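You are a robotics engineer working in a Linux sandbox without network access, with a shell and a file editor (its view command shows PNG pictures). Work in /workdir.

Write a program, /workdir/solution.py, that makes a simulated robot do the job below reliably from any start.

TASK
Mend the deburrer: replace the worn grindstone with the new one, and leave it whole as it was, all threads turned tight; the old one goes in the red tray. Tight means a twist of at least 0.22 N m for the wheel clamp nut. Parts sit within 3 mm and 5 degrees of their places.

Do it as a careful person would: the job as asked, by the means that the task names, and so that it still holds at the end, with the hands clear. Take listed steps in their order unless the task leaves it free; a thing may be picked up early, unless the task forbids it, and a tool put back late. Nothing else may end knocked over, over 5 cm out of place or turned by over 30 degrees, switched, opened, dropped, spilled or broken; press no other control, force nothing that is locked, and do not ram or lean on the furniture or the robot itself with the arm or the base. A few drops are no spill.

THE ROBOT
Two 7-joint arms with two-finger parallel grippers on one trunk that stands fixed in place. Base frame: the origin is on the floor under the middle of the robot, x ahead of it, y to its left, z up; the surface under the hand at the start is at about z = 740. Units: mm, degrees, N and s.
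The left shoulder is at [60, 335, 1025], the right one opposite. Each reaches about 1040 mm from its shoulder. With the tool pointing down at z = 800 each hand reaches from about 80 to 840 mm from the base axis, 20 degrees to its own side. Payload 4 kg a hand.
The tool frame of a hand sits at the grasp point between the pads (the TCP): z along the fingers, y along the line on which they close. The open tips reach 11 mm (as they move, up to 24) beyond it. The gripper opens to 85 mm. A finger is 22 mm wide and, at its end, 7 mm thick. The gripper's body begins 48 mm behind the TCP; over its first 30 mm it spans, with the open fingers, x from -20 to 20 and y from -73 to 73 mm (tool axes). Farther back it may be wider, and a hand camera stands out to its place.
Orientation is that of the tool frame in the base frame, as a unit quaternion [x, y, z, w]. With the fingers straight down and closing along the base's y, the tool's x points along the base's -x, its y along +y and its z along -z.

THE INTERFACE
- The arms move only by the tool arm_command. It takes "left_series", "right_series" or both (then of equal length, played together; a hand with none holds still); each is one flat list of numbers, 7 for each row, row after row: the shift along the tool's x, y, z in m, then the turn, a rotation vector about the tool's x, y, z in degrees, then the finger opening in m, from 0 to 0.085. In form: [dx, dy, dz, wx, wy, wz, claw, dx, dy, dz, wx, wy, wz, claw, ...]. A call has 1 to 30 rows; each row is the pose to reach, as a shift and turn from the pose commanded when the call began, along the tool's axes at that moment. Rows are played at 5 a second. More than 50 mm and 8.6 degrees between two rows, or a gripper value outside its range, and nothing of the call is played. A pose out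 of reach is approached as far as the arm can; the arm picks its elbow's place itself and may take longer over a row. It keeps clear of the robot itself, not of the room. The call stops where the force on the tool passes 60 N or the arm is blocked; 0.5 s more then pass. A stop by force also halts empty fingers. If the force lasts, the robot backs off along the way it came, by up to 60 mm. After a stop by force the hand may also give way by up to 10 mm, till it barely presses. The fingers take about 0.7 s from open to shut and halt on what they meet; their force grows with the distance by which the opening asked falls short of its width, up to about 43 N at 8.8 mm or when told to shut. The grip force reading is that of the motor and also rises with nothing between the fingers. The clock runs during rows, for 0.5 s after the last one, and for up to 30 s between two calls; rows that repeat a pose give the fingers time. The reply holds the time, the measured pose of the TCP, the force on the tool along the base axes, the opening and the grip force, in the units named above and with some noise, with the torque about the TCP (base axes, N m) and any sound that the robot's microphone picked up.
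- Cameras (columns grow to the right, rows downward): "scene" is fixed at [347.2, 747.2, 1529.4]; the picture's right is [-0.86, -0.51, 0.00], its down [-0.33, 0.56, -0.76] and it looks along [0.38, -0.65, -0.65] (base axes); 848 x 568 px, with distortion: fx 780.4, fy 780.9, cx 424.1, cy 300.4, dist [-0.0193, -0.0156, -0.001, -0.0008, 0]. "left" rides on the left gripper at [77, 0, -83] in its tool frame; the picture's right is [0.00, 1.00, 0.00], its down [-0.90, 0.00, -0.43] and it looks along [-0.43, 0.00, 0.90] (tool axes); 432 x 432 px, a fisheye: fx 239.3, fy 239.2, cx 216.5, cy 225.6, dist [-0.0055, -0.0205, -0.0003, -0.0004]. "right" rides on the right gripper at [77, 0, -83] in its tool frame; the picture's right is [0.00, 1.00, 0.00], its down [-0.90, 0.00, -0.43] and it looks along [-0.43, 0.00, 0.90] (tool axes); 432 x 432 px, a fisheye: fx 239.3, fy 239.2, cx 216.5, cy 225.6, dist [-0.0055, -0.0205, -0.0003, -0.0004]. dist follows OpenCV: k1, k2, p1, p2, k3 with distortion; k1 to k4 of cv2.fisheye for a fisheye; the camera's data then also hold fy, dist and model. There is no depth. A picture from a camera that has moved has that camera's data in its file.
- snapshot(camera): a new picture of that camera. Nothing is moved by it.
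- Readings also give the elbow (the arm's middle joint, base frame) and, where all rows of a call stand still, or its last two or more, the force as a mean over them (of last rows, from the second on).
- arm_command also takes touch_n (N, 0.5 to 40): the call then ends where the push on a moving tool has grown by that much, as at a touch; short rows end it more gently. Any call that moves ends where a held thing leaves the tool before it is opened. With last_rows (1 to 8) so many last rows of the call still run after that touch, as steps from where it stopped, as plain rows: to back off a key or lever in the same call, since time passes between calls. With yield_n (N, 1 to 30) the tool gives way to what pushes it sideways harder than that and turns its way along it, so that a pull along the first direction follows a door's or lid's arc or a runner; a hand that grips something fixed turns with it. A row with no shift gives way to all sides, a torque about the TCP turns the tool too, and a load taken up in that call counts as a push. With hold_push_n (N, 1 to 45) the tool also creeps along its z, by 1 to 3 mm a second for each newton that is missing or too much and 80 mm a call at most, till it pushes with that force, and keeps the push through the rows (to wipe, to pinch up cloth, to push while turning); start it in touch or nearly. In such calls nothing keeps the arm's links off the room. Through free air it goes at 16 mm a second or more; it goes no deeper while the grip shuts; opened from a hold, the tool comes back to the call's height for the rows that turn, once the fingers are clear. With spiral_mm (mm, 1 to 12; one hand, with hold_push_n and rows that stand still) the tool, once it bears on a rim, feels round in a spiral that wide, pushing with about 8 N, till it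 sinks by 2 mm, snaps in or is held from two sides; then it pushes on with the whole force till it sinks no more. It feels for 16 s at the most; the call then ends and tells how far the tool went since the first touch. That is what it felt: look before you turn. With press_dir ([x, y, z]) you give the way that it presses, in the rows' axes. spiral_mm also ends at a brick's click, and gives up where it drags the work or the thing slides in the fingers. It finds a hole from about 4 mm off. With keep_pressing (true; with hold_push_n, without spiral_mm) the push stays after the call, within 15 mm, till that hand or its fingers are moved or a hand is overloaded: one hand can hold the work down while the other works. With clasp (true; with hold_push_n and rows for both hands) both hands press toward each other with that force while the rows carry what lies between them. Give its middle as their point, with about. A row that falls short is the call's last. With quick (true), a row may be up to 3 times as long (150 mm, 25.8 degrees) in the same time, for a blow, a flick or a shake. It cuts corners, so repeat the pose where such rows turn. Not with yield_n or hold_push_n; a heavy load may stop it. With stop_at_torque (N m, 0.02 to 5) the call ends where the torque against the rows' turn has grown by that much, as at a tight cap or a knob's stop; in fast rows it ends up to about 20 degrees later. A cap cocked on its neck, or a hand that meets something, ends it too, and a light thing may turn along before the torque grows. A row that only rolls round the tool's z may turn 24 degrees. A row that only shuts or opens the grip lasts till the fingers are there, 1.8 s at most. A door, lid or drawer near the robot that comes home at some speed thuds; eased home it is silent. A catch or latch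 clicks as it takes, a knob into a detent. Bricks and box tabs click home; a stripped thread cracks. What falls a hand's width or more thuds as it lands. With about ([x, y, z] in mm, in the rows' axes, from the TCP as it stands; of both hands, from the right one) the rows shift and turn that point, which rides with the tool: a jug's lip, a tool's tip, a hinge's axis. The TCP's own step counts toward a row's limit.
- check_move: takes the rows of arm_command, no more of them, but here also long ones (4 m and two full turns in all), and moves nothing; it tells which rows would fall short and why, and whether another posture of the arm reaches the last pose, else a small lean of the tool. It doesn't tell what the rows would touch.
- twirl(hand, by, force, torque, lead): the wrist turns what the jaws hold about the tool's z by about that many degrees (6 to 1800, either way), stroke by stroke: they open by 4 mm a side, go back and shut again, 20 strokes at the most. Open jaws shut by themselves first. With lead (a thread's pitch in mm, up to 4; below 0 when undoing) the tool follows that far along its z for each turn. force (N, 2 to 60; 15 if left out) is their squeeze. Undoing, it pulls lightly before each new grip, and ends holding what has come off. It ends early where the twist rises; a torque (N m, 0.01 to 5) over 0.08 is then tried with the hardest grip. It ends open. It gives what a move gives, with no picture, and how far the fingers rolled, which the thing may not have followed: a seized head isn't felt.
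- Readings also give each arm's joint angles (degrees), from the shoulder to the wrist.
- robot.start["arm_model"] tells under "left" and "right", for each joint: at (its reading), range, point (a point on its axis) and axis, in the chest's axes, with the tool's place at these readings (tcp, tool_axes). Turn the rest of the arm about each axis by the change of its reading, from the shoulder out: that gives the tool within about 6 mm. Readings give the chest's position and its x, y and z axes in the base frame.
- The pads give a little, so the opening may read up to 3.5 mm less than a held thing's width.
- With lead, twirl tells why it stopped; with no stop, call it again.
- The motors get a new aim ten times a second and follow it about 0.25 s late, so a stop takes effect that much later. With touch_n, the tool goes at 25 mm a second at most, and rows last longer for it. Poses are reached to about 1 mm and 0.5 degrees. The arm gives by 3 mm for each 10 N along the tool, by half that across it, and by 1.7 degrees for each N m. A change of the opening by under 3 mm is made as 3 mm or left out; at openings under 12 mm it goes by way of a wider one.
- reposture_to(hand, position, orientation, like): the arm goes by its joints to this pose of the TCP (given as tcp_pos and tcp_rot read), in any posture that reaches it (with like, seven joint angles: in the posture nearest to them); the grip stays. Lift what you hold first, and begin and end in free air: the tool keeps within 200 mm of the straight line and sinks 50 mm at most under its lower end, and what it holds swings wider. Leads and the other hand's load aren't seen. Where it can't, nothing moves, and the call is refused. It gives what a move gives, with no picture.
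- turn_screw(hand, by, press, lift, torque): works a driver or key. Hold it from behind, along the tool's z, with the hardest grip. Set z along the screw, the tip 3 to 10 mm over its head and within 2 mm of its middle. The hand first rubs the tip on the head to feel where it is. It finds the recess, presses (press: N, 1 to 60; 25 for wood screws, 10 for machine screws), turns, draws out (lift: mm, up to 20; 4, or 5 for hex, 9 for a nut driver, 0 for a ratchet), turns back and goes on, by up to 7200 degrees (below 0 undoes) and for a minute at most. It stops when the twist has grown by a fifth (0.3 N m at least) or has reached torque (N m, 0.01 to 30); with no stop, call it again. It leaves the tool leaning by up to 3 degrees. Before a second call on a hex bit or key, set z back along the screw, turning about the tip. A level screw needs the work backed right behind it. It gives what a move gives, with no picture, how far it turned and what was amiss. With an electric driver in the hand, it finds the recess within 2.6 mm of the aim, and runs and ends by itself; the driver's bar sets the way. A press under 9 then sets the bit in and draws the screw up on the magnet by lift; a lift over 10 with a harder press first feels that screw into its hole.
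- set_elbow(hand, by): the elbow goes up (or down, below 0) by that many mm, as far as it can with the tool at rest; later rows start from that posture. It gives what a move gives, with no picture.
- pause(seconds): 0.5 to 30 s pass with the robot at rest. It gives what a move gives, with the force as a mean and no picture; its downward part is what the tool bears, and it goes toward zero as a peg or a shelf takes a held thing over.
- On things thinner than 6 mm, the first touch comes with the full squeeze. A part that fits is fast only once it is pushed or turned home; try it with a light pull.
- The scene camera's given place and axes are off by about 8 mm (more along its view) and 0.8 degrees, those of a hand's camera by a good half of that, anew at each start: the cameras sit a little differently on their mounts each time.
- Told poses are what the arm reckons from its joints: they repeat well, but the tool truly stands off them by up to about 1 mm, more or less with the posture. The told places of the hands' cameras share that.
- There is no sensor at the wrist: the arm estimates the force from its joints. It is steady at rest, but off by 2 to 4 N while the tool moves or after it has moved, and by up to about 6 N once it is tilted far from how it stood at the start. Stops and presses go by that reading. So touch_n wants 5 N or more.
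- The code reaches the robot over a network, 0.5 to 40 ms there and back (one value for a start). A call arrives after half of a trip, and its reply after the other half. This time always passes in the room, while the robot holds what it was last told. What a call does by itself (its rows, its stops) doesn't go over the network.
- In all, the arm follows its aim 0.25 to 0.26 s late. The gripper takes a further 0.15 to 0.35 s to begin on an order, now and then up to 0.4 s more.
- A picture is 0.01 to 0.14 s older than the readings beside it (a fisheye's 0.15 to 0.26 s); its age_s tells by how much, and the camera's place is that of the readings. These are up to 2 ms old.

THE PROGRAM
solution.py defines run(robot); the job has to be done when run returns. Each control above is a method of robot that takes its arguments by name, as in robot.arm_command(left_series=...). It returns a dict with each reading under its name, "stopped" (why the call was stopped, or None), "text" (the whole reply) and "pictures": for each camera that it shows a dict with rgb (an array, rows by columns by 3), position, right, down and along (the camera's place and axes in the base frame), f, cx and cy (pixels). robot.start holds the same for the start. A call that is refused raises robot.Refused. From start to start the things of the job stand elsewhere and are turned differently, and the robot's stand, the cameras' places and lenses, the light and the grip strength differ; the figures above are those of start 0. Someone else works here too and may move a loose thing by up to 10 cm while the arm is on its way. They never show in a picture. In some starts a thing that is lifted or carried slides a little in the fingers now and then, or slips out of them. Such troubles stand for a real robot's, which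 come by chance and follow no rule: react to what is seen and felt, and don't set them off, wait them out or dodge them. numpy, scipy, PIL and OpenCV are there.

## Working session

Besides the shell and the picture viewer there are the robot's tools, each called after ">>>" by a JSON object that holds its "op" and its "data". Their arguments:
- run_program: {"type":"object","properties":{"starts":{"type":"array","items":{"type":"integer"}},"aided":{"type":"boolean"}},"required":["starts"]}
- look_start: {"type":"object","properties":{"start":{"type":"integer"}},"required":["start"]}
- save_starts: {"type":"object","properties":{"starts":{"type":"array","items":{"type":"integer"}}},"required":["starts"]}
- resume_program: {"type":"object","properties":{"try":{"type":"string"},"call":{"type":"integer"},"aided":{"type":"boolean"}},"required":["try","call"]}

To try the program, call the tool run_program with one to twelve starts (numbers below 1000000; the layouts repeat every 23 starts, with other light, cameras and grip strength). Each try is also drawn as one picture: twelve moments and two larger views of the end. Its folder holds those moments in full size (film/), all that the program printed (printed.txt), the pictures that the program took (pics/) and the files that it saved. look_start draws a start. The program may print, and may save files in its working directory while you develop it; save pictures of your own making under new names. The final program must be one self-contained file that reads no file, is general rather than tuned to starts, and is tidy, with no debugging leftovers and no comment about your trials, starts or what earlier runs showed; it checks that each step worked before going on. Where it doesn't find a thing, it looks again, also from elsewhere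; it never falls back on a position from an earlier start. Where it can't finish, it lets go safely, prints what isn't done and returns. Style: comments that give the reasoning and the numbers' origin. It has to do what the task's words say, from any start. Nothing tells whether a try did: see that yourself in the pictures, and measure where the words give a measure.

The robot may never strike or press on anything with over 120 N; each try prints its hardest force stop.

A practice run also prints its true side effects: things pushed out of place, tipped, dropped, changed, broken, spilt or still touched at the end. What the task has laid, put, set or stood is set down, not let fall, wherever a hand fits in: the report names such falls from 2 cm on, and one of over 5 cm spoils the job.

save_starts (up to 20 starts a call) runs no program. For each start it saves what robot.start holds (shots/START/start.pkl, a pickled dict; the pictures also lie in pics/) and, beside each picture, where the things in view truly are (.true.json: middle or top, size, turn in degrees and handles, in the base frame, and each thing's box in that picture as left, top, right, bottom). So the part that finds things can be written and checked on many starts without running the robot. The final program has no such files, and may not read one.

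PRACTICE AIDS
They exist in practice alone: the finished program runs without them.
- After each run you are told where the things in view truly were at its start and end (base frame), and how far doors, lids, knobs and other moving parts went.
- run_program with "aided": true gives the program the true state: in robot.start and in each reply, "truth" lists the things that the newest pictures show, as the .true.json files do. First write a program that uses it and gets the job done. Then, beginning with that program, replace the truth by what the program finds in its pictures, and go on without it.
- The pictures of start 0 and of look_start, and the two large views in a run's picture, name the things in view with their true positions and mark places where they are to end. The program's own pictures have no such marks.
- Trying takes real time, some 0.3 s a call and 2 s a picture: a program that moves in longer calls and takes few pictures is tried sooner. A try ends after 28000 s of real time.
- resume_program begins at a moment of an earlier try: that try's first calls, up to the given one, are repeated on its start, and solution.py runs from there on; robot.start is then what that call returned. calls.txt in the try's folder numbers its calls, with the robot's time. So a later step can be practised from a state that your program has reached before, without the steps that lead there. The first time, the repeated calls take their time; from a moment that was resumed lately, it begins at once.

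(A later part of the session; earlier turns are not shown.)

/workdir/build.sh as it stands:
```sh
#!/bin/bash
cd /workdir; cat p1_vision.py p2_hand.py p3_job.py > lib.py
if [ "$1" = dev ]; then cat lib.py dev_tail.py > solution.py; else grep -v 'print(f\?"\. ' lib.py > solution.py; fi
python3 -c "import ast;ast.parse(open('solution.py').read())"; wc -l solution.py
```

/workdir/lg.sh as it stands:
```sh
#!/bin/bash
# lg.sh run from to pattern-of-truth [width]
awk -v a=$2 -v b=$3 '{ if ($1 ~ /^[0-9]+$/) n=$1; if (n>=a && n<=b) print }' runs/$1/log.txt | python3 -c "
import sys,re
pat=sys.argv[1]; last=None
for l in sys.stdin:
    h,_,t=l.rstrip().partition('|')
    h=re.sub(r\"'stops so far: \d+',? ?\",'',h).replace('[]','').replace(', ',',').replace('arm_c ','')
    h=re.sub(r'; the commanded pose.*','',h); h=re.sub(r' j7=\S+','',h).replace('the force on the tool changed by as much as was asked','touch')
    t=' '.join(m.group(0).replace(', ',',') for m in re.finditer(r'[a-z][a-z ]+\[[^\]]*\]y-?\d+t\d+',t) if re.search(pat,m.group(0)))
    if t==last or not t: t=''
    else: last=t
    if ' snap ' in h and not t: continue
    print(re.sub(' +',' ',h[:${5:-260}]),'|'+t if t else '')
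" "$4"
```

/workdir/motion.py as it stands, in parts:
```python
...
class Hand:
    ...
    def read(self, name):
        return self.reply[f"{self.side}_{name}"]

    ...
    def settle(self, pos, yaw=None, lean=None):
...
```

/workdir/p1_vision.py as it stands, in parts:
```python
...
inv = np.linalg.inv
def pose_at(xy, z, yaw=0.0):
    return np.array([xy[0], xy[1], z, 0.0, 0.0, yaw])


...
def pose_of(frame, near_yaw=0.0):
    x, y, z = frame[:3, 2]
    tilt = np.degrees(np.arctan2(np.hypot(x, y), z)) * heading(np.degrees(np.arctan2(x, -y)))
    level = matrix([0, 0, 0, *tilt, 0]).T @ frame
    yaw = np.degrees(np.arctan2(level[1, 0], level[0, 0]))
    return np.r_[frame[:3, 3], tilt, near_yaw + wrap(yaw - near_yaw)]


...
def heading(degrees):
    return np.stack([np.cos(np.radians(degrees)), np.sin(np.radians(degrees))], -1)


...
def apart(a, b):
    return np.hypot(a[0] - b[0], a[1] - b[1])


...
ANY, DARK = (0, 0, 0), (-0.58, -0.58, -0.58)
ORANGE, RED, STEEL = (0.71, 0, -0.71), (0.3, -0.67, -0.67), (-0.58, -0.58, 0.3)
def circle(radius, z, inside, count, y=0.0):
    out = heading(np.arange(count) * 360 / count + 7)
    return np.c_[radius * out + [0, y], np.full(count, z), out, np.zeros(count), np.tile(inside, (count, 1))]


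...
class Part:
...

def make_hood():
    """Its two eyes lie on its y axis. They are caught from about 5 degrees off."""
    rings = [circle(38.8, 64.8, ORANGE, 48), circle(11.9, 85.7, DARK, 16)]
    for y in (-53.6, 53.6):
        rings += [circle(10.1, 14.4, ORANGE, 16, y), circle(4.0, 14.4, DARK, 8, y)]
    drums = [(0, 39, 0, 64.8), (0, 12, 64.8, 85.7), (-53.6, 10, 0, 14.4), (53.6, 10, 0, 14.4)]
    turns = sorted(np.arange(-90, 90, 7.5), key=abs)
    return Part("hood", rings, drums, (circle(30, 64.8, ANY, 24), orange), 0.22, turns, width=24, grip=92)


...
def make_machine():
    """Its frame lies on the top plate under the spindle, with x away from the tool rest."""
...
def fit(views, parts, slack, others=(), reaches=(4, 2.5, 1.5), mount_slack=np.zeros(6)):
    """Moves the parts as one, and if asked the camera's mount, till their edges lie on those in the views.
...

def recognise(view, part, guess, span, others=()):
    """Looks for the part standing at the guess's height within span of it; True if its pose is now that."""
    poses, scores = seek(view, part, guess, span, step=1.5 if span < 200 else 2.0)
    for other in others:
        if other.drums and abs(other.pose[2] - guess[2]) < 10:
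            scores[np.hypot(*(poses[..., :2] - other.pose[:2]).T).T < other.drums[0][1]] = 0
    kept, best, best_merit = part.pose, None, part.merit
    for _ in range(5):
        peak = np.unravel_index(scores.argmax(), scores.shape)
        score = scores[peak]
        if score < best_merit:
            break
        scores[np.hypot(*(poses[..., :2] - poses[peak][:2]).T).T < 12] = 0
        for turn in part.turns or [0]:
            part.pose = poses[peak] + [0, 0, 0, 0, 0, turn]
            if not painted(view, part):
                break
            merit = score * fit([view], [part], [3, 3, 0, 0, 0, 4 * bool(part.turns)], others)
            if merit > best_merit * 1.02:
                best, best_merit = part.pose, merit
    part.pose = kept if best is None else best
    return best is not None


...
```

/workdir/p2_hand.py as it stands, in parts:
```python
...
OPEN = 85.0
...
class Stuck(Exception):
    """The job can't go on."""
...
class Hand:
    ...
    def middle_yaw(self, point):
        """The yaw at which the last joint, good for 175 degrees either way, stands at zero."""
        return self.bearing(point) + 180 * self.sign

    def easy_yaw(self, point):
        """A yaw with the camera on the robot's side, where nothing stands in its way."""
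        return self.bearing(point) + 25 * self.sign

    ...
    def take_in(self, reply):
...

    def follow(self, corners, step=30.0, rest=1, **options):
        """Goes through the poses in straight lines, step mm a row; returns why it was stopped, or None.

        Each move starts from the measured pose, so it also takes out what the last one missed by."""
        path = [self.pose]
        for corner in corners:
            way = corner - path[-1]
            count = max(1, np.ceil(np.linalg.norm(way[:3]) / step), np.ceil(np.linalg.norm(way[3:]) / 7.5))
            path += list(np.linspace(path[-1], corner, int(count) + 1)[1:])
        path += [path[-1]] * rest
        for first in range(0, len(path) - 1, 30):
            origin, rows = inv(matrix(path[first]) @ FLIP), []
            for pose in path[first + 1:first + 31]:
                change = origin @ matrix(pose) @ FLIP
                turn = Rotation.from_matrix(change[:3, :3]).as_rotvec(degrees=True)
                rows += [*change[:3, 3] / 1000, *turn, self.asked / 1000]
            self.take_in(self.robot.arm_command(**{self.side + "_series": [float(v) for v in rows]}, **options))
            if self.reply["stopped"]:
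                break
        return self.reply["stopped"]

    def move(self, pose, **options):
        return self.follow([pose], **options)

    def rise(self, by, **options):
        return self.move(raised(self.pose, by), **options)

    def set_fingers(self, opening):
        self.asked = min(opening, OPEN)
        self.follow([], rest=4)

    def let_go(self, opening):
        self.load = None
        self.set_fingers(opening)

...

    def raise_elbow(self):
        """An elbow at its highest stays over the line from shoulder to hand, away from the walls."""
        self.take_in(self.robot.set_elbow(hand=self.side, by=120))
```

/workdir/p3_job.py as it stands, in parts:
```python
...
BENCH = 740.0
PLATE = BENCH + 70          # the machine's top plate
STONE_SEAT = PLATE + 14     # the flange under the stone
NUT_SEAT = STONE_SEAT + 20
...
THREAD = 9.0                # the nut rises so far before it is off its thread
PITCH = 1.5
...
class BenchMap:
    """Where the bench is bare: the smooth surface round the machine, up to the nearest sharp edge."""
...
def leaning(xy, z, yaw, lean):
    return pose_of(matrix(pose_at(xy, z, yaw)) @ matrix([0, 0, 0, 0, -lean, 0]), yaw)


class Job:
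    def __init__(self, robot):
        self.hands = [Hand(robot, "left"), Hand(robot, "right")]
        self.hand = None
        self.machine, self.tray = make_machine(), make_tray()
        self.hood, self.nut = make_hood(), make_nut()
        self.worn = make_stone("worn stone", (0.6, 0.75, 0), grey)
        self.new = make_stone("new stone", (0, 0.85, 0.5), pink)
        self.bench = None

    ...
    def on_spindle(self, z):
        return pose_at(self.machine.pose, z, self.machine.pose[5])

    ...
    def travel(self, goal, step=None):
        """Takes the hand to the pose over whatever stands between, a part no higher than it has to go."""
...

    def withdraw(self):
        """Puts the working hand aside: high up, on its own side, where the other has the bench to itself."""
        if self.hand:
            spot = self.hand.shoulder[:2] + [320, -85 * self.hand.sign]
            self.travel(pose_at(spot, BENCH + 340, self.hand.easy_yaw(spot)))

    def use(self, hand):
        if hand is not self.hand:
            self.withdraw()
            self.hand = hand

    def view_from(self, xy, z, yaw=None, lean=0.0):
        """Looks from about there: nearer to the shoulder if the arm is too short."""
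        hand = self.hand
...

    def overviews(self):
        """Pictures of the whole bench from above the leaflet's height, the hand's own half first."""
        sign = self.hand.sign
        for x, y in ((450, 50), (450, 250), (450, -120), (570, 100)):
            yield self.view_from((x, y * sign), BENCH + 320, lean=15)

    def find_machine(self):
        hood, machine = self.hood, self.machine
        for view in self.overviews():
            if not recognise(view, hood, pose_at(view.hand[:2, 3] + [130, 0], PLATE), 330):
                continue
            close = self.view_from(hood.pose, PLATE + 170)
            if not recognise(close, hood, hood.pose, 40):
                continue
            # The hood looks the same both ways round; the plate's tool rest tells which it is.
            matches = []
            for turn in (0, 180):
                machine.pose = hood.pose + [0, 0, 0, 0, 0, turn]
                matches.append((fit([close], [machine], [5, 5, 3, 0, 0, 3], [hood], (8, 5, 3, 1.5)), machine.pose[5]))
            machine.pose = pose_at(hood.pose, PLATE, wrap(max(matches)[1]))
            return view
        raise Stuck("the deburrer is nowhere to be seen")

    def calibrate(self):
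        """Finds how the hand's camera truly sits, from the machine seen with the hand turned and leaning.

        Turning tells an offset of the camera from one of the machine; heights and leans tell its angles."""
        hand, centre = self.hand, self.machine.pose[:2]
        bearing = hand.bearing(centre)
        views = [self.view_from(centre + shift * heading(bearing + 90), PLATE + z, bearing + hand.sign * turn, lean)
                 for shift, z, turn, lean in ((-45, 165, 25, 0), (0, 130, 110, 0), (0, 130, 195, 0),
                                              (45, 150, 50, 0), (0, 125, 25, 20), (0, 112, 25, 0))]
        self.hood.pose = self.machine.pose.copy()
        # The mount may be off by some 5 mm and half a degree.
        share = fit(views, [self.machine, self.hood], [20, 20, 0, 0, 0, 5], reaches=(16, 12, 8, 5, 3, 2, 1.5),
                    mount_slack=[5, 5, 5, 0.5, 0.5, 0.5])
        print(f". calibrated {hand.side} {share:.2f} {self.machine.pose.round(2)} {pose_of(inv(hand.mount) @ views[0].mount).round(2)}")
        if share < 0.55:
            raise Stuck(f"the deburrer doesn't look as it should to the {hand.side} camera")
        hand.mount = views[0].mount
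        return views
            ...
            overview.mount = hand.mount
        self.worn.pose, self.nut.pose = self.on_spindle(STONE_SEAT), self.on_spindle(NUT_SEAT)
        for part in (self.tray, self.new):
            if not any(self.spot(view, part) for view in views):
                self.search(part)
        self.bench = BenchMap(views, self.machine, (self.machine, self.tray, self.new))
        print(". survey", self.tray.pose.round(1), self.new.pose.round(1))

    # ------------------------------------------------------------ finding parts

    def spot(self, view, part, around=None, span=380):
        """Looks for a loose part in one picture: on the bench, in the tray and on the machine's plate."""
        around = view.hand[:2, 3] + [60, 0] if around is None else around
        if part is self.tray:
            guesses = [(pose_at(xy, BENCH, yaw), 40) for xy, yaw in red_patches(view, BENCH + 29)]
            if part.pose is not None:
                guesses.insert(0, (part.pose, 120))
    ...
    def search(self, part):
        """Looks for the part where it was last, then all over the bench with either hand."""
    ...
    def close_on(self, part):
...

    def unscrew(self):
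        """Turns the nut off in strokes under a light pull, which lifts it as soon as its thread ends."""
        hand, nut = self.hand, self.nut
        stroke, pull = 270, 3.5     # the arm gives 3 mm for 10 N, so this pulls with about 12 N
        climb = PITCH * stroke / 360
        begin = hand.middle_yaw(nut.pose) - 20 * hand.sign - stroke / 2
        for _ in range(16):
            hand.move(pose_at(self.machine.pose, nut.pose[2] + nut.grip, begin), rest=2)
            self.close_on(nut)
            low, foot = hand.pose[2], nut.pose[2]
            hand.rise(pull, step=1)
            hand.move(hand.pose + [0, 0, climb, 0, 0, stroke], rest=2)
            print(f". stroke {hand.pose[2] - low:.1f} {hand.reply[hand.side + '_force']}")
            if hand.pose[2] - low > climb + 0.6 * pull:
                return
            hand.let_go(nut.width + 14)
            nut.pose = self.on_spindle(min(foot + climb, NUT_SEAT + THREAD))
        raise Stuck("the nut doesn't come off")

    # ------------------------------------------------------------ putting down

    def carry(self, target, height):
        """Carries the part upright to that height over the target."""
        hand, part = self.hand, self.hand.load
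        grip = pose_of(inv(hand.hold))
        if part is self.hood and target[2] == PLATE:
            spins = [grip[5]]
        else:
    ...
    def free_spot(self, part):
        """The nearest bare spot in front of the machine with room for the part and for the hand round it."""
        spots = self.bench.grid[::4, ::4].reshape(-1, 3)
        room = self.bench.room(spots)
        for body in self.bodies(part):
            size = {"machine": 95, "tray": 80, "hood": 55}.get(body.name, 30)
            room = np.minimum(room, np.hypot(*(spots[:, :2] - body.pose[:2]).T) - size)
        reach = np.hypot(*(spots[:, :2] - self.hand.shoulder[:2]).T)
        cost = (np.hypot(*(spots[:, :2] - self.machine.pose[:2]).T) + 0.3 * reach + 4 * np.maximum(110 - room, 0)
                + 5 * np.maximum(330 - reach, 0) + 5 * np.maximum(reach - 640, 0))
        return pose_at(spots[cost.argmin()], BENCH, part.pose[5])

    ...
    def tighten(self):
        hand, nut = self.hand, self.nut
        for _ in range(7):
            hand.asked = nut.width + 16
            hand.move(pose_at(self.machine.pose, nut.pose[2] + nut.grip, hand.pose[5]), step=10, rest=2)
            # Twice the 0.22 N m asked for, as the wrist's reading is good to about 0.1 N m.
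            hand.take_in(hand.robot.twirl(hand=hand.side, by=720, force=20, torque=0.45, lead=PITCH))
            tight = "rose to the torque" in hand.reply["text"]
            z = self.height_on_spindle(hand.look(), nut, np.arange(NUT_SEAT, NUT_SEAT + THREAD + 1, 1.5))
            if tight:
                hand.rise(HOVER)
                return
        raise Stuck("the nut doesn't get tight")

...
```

View /tmp/a.png

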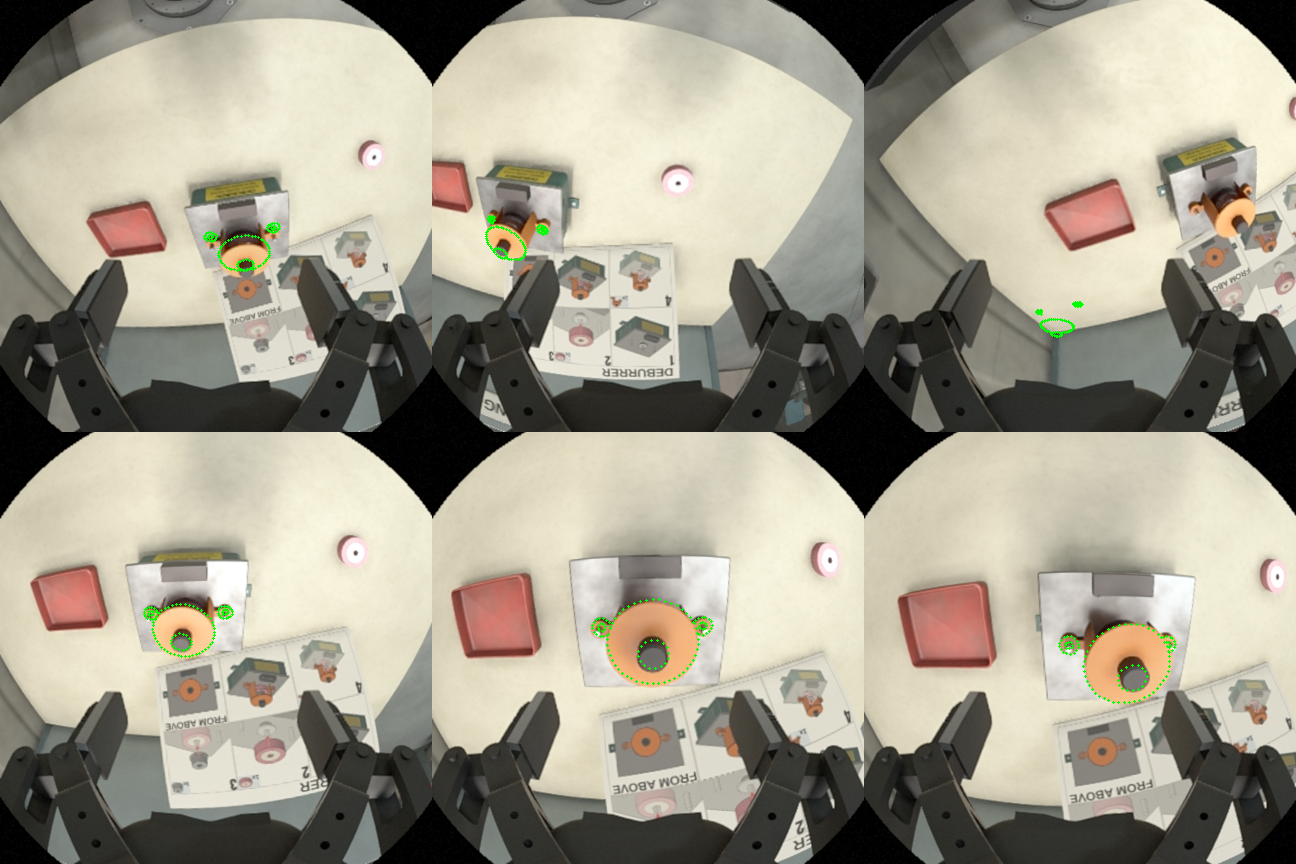

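```bash
cd /workdir; python3 - <<'E'
import re
def sub(f, a, b):
    s=open(f).read(); assert s.count(a)==1, (f, a, s.count(a)); open(f,'w').write(s.replace(a,b))

# vision
sub('p1_vision.py','''def make_hood():
    """Its two eyes lie on its y axis. They are caught from about 5 degrees off."""
    rings = [circle(38.8, 64.8, ORANGE, 48), circle(11.9, 85.7, DARK, 16)]
    for y in (-53.6, 53.6):
        rings += [circle(10.1, 14.4, ORANGE, 16, y), circle(4.0, 14.4, DARK, 8, y)]
    drums = [(0, 39, 0, 64.8), (0, 12, 64.8, 85.7), (-53.6, 10, 0, 14.4), (53.6, 10, 0, 14.4)]
    turns = sorted(np.arange(-90, 90, 7.5), key=abs)
    return Part("hood", rings, drums, (circle(30, 64.8, ANY, 24), orange), 0.22, turns, width=24, grip=92)
''','''def make_hood(eyes=(-53.6, 53.6)):
    """Its eyes lie on its y axis and are caught from about 5 degrees off. Without them it is round."""
    rings = [circle(38.8, 64.8, ORANGE, 48), circle(11.9, 85.7, DARK, 16)]
    drums = [(0, 39, 0, 64.8), (0, 12, 64.8, 85.7)]
    for y in eyes:
        rings += [circle(10.1, 14.4, ORANGE, 16, y), circle(4.0, 14.4, DARK, 8, y)]
        drums += [(y, 10, 0, 14.4)]
    turns = sorted(np.arange(-90, 90, 7.5), key=abs) if eyes else ()
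    return Part("hood", rings, drums, (circle(30, 64.8, ANY, 24), orange), 0.22, turns, width=24, grip=92)
''')
sub('p1_vision.py','def recognise(view, part, guess, span, others=()):','def recognise(view, part, guess, span, others=(), height_slack=0):')
sub('p1_vision.py','[3, 3, 0, 0, 0, 4 * bool(part.turns)]','[3, 3, height_slack, 0, 0, 4 * bool(part.turns)]')

# hand
sub('p2_hand.py','''            self.take_in(self.robot.arm_command(**{self.side + "_series": [float(v) for v in rows]}, **options))
            if self.reply["stopped"]:
                break
        return self.reply["stopped"]
''','''            if self.play(rows, **options):
                break
        return self.reply["stopped"]
''')
sub('p2_hand.py','''    def follow(self, corners''','''    def play(self, rows, **options):
        self.take_in(self.robot.arm_command(**{self.side + "_series": [float(v) for v in rows]}, **options))
        return self.reply["stopped"]

    def follow(self, corners''')
sub('p2_hand.py','''    def set_fingers(self''','''    def settle(self, pose):
        """A move misses by about 0.5 mm, after a strained grip by more; another takes that out."""
        for _ in range(3):
            self.move(pose, step=10, rest=2)
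            if apart(pose, self.pose) < 0.6 and np.abs(pose - self.pose)[3:].max() < 0.5:
                return

    def roll(self, by):
        angles = [*np.linspace(0, by, int(abs(by) / 20) + 2)[1:], by, by]
        return self.play([v for angle in angles for v in (0, 0, 0, 0, 0, -angle, self.asked / 1000)])

    def set_fingers(self''')
s=open('p2_hand.py').read(); s=s[:s.index('\n    def raise_elbow')]; open('p2_hand.py','w').write(s)

# job
s=open('p3_job.py').read()
a=s.index('    def withdraw(self):'); b=s.index('    def use(self')
s=s[:a]+'''    def withdraw(self):
        """Puts the working hand aside, where the other has the bench to itself.

        A wall lamp hangs beside the right upper arm, so that arm waits stretched out, with its elbow low."""
        hand = self.hand
        if hand.side == "left":
            spot, z = hand.shoulder[:2] + [340, 65], BENCH + 320
        else:
            spot, z = np.array([hand.shoulder[0] + 630, self.machine.pose[1] - 300]), BENCH + 240
        hand.asked = OPEN
        self.travel(pose_at(spot, z, hand.easy_yaw(spot)))

'''+s[b:]
a=s.index('    def overviews(self):'); b=s.index('    # ------------------------------------------------------------ finding parts')
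s=s[:a]+'''    def overviews(self):
        """Pictures of the whole bench, the middle first, from above the leaflet's 265 mm."""
        hand = self.hand
        for inward, turn in ((28, 25), (48, 25), (15, 25), (15, 205), (48, 205)):
            spot = hand.shoulder[:2] + 600 * heading(-hand.sign * inward)
            yield self.view_from(spot, BENCH + 290, hand.bearing(spot) + hand.sign * turn)

    def find_machine(self):
        """The hood's round top gives the machine's place, even to a camera that sits some millimetres off."""
        top = make_hood(eyes=())
        for view in self.overviews():
            if recognise(view, top, pose_at(view.hand[:2, 3], PLATE), 330, height_slack=8):
                top.pose[2] = PLATE
                if recognise(self.view_from(top.pose, BENCH + 280), top, top.pose, 40, height_slack=8):
                    self.machine.pose = pose_at(top.pose, PLATE)
                    return view
        raise Stuck("the deburrer is nowhere to be seen")

    def calibrate(self):
        """Finds how the hand's camera truly sits, from the machine seen with the hand turned and leaning.

        Turning tells an offset of the camera from one of the machine; heights and leans tell its angles."""
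        hand, machine, hood = self.hand, self.machine, self.hood
        bearing = hand.bearing(machine.pose)
        views = [self.view_from(machine.pose[:2] + shift * heading(bearing + 90), PLATE + z, bearing + hand.sign * turn, lean)
                 for shift, z, turn, lean in ((-45, 165, 25, 0), (0, 130, 110, 0), (0, 130, 195, 0),
                                              (45, 150, 50, 0), (0, 125, 25, 20), (0, 112, 25, 0))]
        share = match_machine(views, machine, hood)
        print(f". calibrated {hand.side} {share:.2f} {self.machine.pose.round(2)} {pose_of(inv(hand.mount) @ views[0].mount).round(2)}")
        if share < 0.55:
            raise Stuck(f"the deburrer doesn't look as it should to the {hand.side} camera")
        hand.mount = views[0].mount
        return views

    def survey(self):
        views = []
        for hand in self.hands:
            self.use(hand)
            overview = self.find_machine() if self.machine.pose is None else next(self.overviews())
            views += [overview] + self.calibrate()
            overview.mount = hand.mount
        self.worn.pose, self.nut.pose = self.on_spindle(STONE_SEAT), self.on_spindle(NUT_SEAT)
        for part in (self.tray, self.new):
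            if not any(self.spot(view, part) for view in views):
                self.search(part)
        self.bench = BenchMap(views, self.machine, (self.machine, self.tray, self.new))
        print(". survey", self.tray.pose.round(1), self.new.pose.round(1))

'''+s[b:]
s=s.replace('''        self.hands = [Hand(robot, "left"), Hand(robot, "right")]
        self.hand = None
''','''        self.hands = [Hand(robot, "right"), Hand(robot, "left")]
        self.hand = self.hands[1]   # the one at work; the other waits aside
''')
a=s.index('    def unscrew(self):'); b=s.index('    # ------------------------------------------------------------ putting down')
s=s[:a]+'''    def unscrew(self):
        """Turns the nut off in strokes. A light pull ends each, and lifts the nut once its thread has ended."""
        hand, nut = self.hand, self.nut
        stroke, pull = 270, 4.0     # the arm gives 3 mm for 10 N, so this pulls with about 13 N
        climb = PITCH * stroke / 360
        begin = hand.middle_yaw(nut.pose) - 20 * hand.sign - stroke / 2
        for _ in range(16):
            hand.roll(begin - hand.pose[5])
            hand.settle(pose_at(self.machine.pose, nut.pose[2] + nut.grip, begin))
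            self.close_on(nut)
            foot = nut.pose[2]
            hand.roll(stroke)
            hand.rise(climb + pull, step=2, rest=2)
            print(f". stroke {nut.pose[2] - foot:.1f} {hand.reply[hand.side + '_force']}")
            if nut.pose[2] - foot > climb + 0.6 * pull:
                return
            hand.let_go(nut.width + 14)
            nut.pose = self.on_spindle(min(foot + climb, NUT_SEAT + THREAD))
        raise Stuck("the nut doesn't come off")

'''+s[b:]
s=s.replace('''        cost = (np.hypot(*(spots[:, :2] - self.machine.pose[:2]).T) + 0.3 * reach + 4 * np.maximum(110 - room, 0)
''','''        cost = (np.hypot(*(spots[:, :2] - self.machine.pose[:2]).T) + 0.3 * reach + 4 * np.maximum(110 - room, 0)
                + 3 * np.maximum(self.machine.pose[1] - 90 - spots[:, 1], 0)
''')
s=s.replace('''            hand.move(pose_at(self.machine.pose, nut.pose[2] + nut.grip, hand.pose[5]), step=10, rest=2)
''','''            hand.settle(pose_at(self.machine.pose, nut.pose[2] + nut.grip, hand.pose[5]))
''')
open('p3_job.py','w').write(s)
open('p1_vision.py','a').write('''

def match_machine(views, machine, hood):
    """Fits the machine under its hood, and the camera's mount with it; returns the share of edges that match."""
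    mount_slack = [5, 5, 5, 0.5, 0.5, 0.5]      # the cameras sit off by about that, anew at each start
    top = make_hood(eyes=())
    top.pose = machine.pose
    fit(views, [top], [20, 20, 0, 0, 0, 0], reaches=(16, 12, 8, 5, 3, 2), mount_slack=mount_slack)
    # The round top has told the place; the plate and its tool rest tell which way the machine faces.
    matches = []
    for yaw in range(-180, 180, 10):
        machine.pose = hood.pose = pose_at(top.pose, top.pose[2], yaw)
        matches.append((fit(views[:3], [machine, hood], [0, 0, 0, 0, 0, 5], reaches=(10, 5, 2)), machine.pose[5]))
    machine.pose = hood.pose = pose_at(top.pose, top.pose[2], max(matches)[1])
    return fit(views, [machine, hood], [5, 5, 0, 0, 0, 3], reaches=(5, 3, 2, 1.5), mount_slack=mount_slack)
''')
E
./build.sh dev; cat > t3.py <<'E'
from vt import *
import p1_vision as P
def test(run,groups):
    st,V=views(run); m=[t for t in st['truth'] if t['name']=='wheel hood'][0]['centre']
    for g in groups:
        vs=[V[i][2] for i in g]; m0=vs[0].mount
        machine,hood=make_machine(),make_hood(); top=make_hood(())
        ok=recognise(vs[0],top,pose_at(vs[0].hand[:2,3],810),330,height_slack=8)
        if not ok: print(run,'not found'); continue
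        machine.pose=pose_at(top.pose,810); t=time.time()
        sh=match_machine(vs,machine,hood)
        print(run,V[g[0]][1],(top.pose[:3]-[*m[:2],810]).round(1),f'{sh:.2f}',(machine.pose-[*m[:2],810,0,0,0]).round(2)[[0,1,5]],pose_of(inv(m0)@vs[0].mount).round(1),round(time.time()-t,1))
np.set_printoptions(suppress=True,linewidth=200)
test('010_start26',[range(5,11)]); test('010_start25',[range(2,8),range(9,15)])
for r in '006_start1 006_start2 006_start3 006_start6 006_start9 006_start13 007_start24 007_start25 007_start26 007_start29 007_start32 007_start36'.split():
    test(r,[[0,2,3,4,5,6],[7,9,10,11,12,13]])
E
python3 t3.py
```

```text
1098 solution.py
010_start26 left [-12.4  -5.8   6.4] 0.78 [-0.07 -0.16  0.08] [ 3.1  5.3  8.4 -0.5  0.5  0.3] 1.1
010_start25 left [-4.6 -1.6  4.6] 0.77 [-0.38  0.07 -0.05] [ 2.3 -3.4  1.5 -0.6 -0.   0.2] 0.9
010_start25 right [-0.5 -9.7 -2.2] 0.79 [ 0.11 -0.01  0.12] [ 7.1 -1.  -1.  -0.6  0.7  0. ] 0.9
006_start1 right [-6.6 -1.4  5.6] 0.80 [0.12 0.08 0.28] [ 1.   1.7  2.2 -0.  -0.2  0.4] 0.9
006_start1 left [ 1.5  4.  -0.7] 0.77 [-0.26 -0.19  0.1 ] [-4.6 -1.5 -6.3  0.2  0.2 -0.2] 1.0
006_start2 left [-1.8 -1.7  2.5] 0.78 [-0.23 -0.2  -0.04] [ 0.5 -1.3 -2.9  0.   0.4  0.2] 1.1
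006_start2 right [-7.5  0.8  4.3] 0.77 [-0.95  0.6   0.01] [-1.4  0.2  2.3 -0.5  0.2  0.4] 1.0
006_start3 right [-5.6  1.3  9.5] 0.76 [-0.03  0.1   0.08] [-0.7 -2.3  4.3 -0.2 -0.5  0.4] 1.0
006_start3 left [-4.3 -1.4  4.2] 0.77 [-0.5  -0.22  0.24] [-0.2  2.   0.7  0.4  0.5 -0.4] 1.0
006_start6 right [-6.9 -5.3  6. ] 0.78 [0.27 0.19 0.06] [ 2.7  4.3  3.4  0.2  0.2 -0.5] 1.0
006_start6 left [-3.7 -0.4  7.6] 0.78 [-0.07 -0.19  0.07] [ 0.9 -2.9  4.3 -0.4  0.1  0.1] 1.0
006_start9 left [-4.5 -0.4  9.2] 0.76 [ 1.06  0.17 -0.64] [1.1 0.5 5.7 0.1 0.1 0.9] 1.0
006_start9 right [-4.3 -9.8  2. ] 0.79 [-0.02 -0.23 -0.08] [ 9.  -0.6 -0.7 -0.5  0.   0.5] 1.1
006_start13 left [1.2 3.6 1.8] 0.75 [ 0.19 -0.05  0.13] [-2.9 -1.7 -4.4  0.2 -0.1  0.2] 1.0
006_start13 right [-6.1  2.7  5.4] 0.77 [-0.03  0.06  0.21] [-2.8 -0.3  3.6 -0.5 -0.1 -0.2] 1.1
007_start24 right [-9.6 -4.   6.3] 0.79 [ 0.17 -0.26 -0.29] [-0.4  5.2  4.7  0.1  0.6  0.3] 1.0
007_start24 left [-4.7 -1.4  9. ] 0.78 [-0.09 -0.53  0.18] [ 0.8  0.8  3.9  0.5  0.3 -0.2] 1.0
007_start25 left [-3.3 -1.2  4.8] 0.78 [-0.62 -0.01 -0.43] [ 2.5 -3.1  1.6 -0.6 -0.1  0.5] 1.0
007_start25 right [-4.8 -9.9  1.5] 0.76 [ 0.06  0.06 -0.14] [ 7.6 -1.  -1.  -0.6  0.5  0.3] 1.1
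007_start26 right [-7.6  1.6 11.7] 0.77 [-0.04  0.24 -0.02] [-3.4  1.   7.9  0.2  0.1  0.1] 1.0
007_start26 left [-12.8  -4.4   7.8] 0.79 [ 0.09 -0.    0.16] [ 3.   5.4  8.4 -0.4  0.5  0.2] 0.9
007_start29 right [-8.7 -4.4  6.5] 0.77 [0.67 0.29 0.29] [-0.2  1.7 -6.6 -0.1  0.2 -0.3] 1.0
007_start29 left [-4.7  2.6 12.1] 0.76 [ 0.54 -0.24  0.45] [-1.  -1.8 12.3 -0.3 -0.2 -0.2] 1.0
007_start32 left [0.1 3.1 3.8] 0.77 [-0.99 -1.02 -0.27] [-5.1 -3.4 -1.5  0.   0.3 -0.3] 1.0
007_start32 right [-5.8 -0.9  5.4] 0.79 [ 0.48 -0.35 -0.12] [-1.2  1.3  2.6 -0.2  0.2  0.2] 0.9
007_start36 left [-6.3  2.1 -1.6] 0.77 [-0.8   0.45  0.27] [ 0.3  2.9 -8.  -0.2  0.1 -0.2] 1.0
007_start36 right [-2.3 -2.8  2.9] 0.78 [-0.05  0.01  0.11] [-0.  -2.4 -1.4 -0.4  0.5 -0.3] 1.0
```

>>> {"op": "run_program", "data": {"starts": [26,25], "aided": true}}

```text
start 26: the program ran to its end; ended at 282 s after 156 calls; force stops 0; side effects: edge wheel old is still touched; picture: runs/012_start26/film.png
truly, at the start (base frame, mm): grindstone middle [561.0, 334.0, 750.0], turned -130.0 degrees; wheel hood middle [655.0, 60.0, 853.0], turned -90.0 degrees; wheel clamp nut middle [655.0, 60.0, 854.0], turned -90.0 degrees; worn grindstone middle [655.0, 60.0, 834.0], turned -90.0 degrees; red tray top [650.0, -180.0, 744.0], turned -90.0 degrees; red tray middle [650.0, -180.0, 755.0], turned -90.0 degrees
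truly, at the end (base frame, mm): grindstone middle [561.0, 334.0, 750.0], turned -130.0 degrees; wheel hood middle [487.0, 180.0, 783.0], turned -90.0 degrees; wheel clamp nut middle [454.0, 4.0, 750.0], turned -14.0 degrees; worn grindstone middle [638.0, -167.0, 823.0], turned -150.0 degrees; red tray top [650.0, -180.0, 744.0], turned -90.0 degrees; red tray middle [650.0, -180.0, 755.0], turned -90.0 degrees; deburrer leaflet middle [869.0, 197.0, 873.0], turned -74.0 degrees
156 Stopped: there is no room for the hand to set the worn stone down. Not done: put the worn stone in the tray, fit the new stone, put the nut on, tighten the nut, put the hood back, take the hands clear.

start 25: the program ran to its end; ended at 594 s after 255 calls; force stops 0; side effects: none; picture: runs/012_start25/film.png
truly, at the start (base frame, mm): grindstone middle [488.0, -77.0, 750.0], turned 170.0 degrees; wheel hood middle [655.0, -90.0, 853.0], turned -90.0 degrees; worn grindstone middle [655.0, -90.0, 834.0], turned -90.0 degrees; red tray top [650.0, -330.0, 744.0], turned -90.0 degrees
truly, at the end (base frame, mm): grindstone middle [655.0, -90.0, 834.0], turned 125.0 degrees; wheel hood middle [655.0, -90.0, 853.0], turned -90.0 degrees; worn grindstone middle [649.0, -332.0, 754.0], turned -75.0 degrees; red tray top [650.0, -330.0, 744.0], turned -90.0 degrees; red tray middle [650.0, -330.0, 755.0], turned -90.0 degrees
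255 The deburrer has its new stone and is whole again; the worn stone lies in the tray.
```

```bash
cd /workdir; grep -c leant runs/012*/log.txt; grep '^>>' runs/012_start25/log.txt | sed 's/  */ /g' | grep -v '\. machine\|in hand' | cut -c1-150
```

```text
runs/012_start25/log.txt:0
runs/012_start26/log.txt:0
>> . calibrated right 0.80 [655.07 -89.88 810. 0. 0. 0.19] [ 7.18 -0.95 -0.94 -0.58 0.73 0. ]
>> . calibrated left 0.78 [654.66 -89.65 810. 0. 0. 0.13] [ 2.12 -3.42 1.41 -0.62 0.07 -0.03]
>> . survey [ 647.1 -315.9 740. 0. 0. 0.4] [488.8 -76.7 740. 0. 0. 0. ]
>> . done look the bench over
>> . on spindle hood 0.72 809.8
>> . on spindle hood 0.62 809.7
>> . down hood -0.5
>> . again hood [-0.1 0.1 0. 0. 0. 0.2]
>> . done take the hood off
>> . on spindle nut 0.79 844.2
>> . on spindle nut 0.88 844.1
>> . stroke 1.5 [-2.8, -0.7, -8.0]
>> . stroke 1.2 [-2.7, 1.4, -7.5]
>> . stroke 1.2 [-2.1, -1.3, -3.4]
>> . stroke 0.9 [0.1, -1.7, -9.4]
>> . stroke 1.3 [0.3, 1.4, -9.8]
>> . stroke 1.2 [0.2, -1.4, -8.1]
>> . stroke 1.3 [0.8, -0.6, -6.8]
>> . stroke 5.0 [-0.1, 1.4, -0.9]
>> . down nut 0.0
>> . again nut [-0.2 -0.4 0. 0. 0. 0. ]
>> . done take the nut off
>> . on spindle worn stone 0.88 824.3
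>> . on spindle worn stone 0.83 823.9
>> . tray [ 3. -16.6 0. 0. 0. -0.2]
>> . down worn stone -0.1
>> . again worn stone [-0. 0.1 0. 0. 0. 0. ]
>> . done put the worn stone in the tray
>> . again new stone [0.2 0. 0. 0. 0. 0. ]
>> . again new stone [-0. 0.1 0. 0. 0. 0. ]
>> . miss [-0.15 0.32 8.5 -0.06 -0.37 0. ]
>> . miss [ 0.3 0.46 0.4 -0.2 0.18 0. ]
>> . mount new stone 17.9
>> . spiral new stone -0.0
>> . on spindle new stone 0.98 824.0
>> . done fit the new stone
>> . again nut [-0.2 0. 0. 0. 0. 0. ]
>> . again nut [0.4 0.3 0. 0. 0. 0. ]
>> . miss [-0.27 -0.31 8.7 0. -0.34 0. ]
>> . miss [ 0.66 0.14 -0.1 -0.11 0.23 0. ]
>> . miss [ 0.12 -0.16 0. 0. -0.23 0. ]
>> . mount nut 0.2
>> . on spindle nut 0.90 853.0
>> . done put the nut on
>> . on spindle nut 0.85 850.5
>> . on spindle nut 0.85 847.5
>> . on spindle nut 0.85 844.7
>> . on spindle nut 0.90 843.9
>> . done tighten the nut
>> . again hood [-0.1 0.3 0. 0. 0. -0. ]
>> . again hood [ 0.1 -0.3 0. 0. 0. -0. ]
>> . miss [-1.56 -0.95 31.1 0.23 -0. -0.34]
>> . miss [ 0.01 0.39 -0.1 -0.11 -0.12 0.03]
>> . mount hood 0.0
>> . on spindle hood 0.75 809.8
>> . done put the hood back
>> . done take the hands clear
>> The deburrer has its new stone and is whole again; the worn stone lies in the tray.
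```

```bash
cd /workdir; ./lg.sh 012_start26 138 160 'worn' 200
```

```text
138 260.0 l [454.0,3.7,817.4] [-0.3,0.2,-14.9] F[0.9,-1.0,-0.6] w52.0 e[299,180,1337]  |worn grindst[655,60,834]y-90t0
>> . again nut [-0.4 0.1 0. 0. 0. 0. ] 
>> . done take the nut off 
141 264.5 l [653.8,59.1,894.5] [6.8,-7.2,44.8] F[0.8,-0.9,-0.5] w85.2 e[344,158,1283]  
>> . machine 0.98 [-0.36 0.06 0. 0. 0. -0.1 ] 
>> . on spindle worn stone 0.92 823.6 
144 266.8 l [653.0,58.4,884.3] [7.1,-6.8,45.4] F[0.3,-0.9,1.4] w78.0 e[345,152,1278]  
145 268.9 l [653.6,59.2,849.4] [6.8,-7.1,44.8] F[1.3,-1.1,2.1] w78.0 e[351,149,1269] {'touch_n': 15}  
>> . machine 0.83 [0.2 0.53 0. 0. 0. 0.05] 
>> . on spindle worn stone 0.92 824.0 
148 271.8 l [653.7,59.0,849.8] [6.7,-7.3,44.8] F[0.5,-1.0,1.7] w54.0 e[351,149,1270]  
>> . in hand worn stone 0.79 [-0.1 -0.3 0. 0. 0. 0. ] free 0.81 [ 0. -0.1 -0. 0.5 -0.1 0. ] -> [655.2 60.5 824. -0. -0. 0.1] 
151 275.8 l [653.4,58.5,899.8] [6.7,-7.3,44.8] F[0.5,-0.2,-2.7] w54.0 e[342,157,1285] {'touch_n': 25}  |worn grindst[655,60,884]y-90t0
>> . in hand worn stone 0.94 [0.1 0.1 0. 0. 0. 0. ] free 0.96 [ 0.2 0.4 -0.1 0.6 0. 0. ] -> [654.9 60. 873.6 -0. 0. 0.1] 
154 281.5 l [635.9,-166.7,838.2] [-2.7,-9.5,-14.8] F[-0.2,-0.7,-1.5] w54.0 e[361,67,1158]  |worn grindst[638,-167,823]y-150t0
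>> . tray [ 8.5 -12.7 0. 0. 0. 0.1] 
>> Stopped: there is no room for the hand to set the worn stone down. Not done: put the worn stone in the tray,fit the new stone,put the nut on,tighten the nut,put the hood back,take the hands clear. 
```

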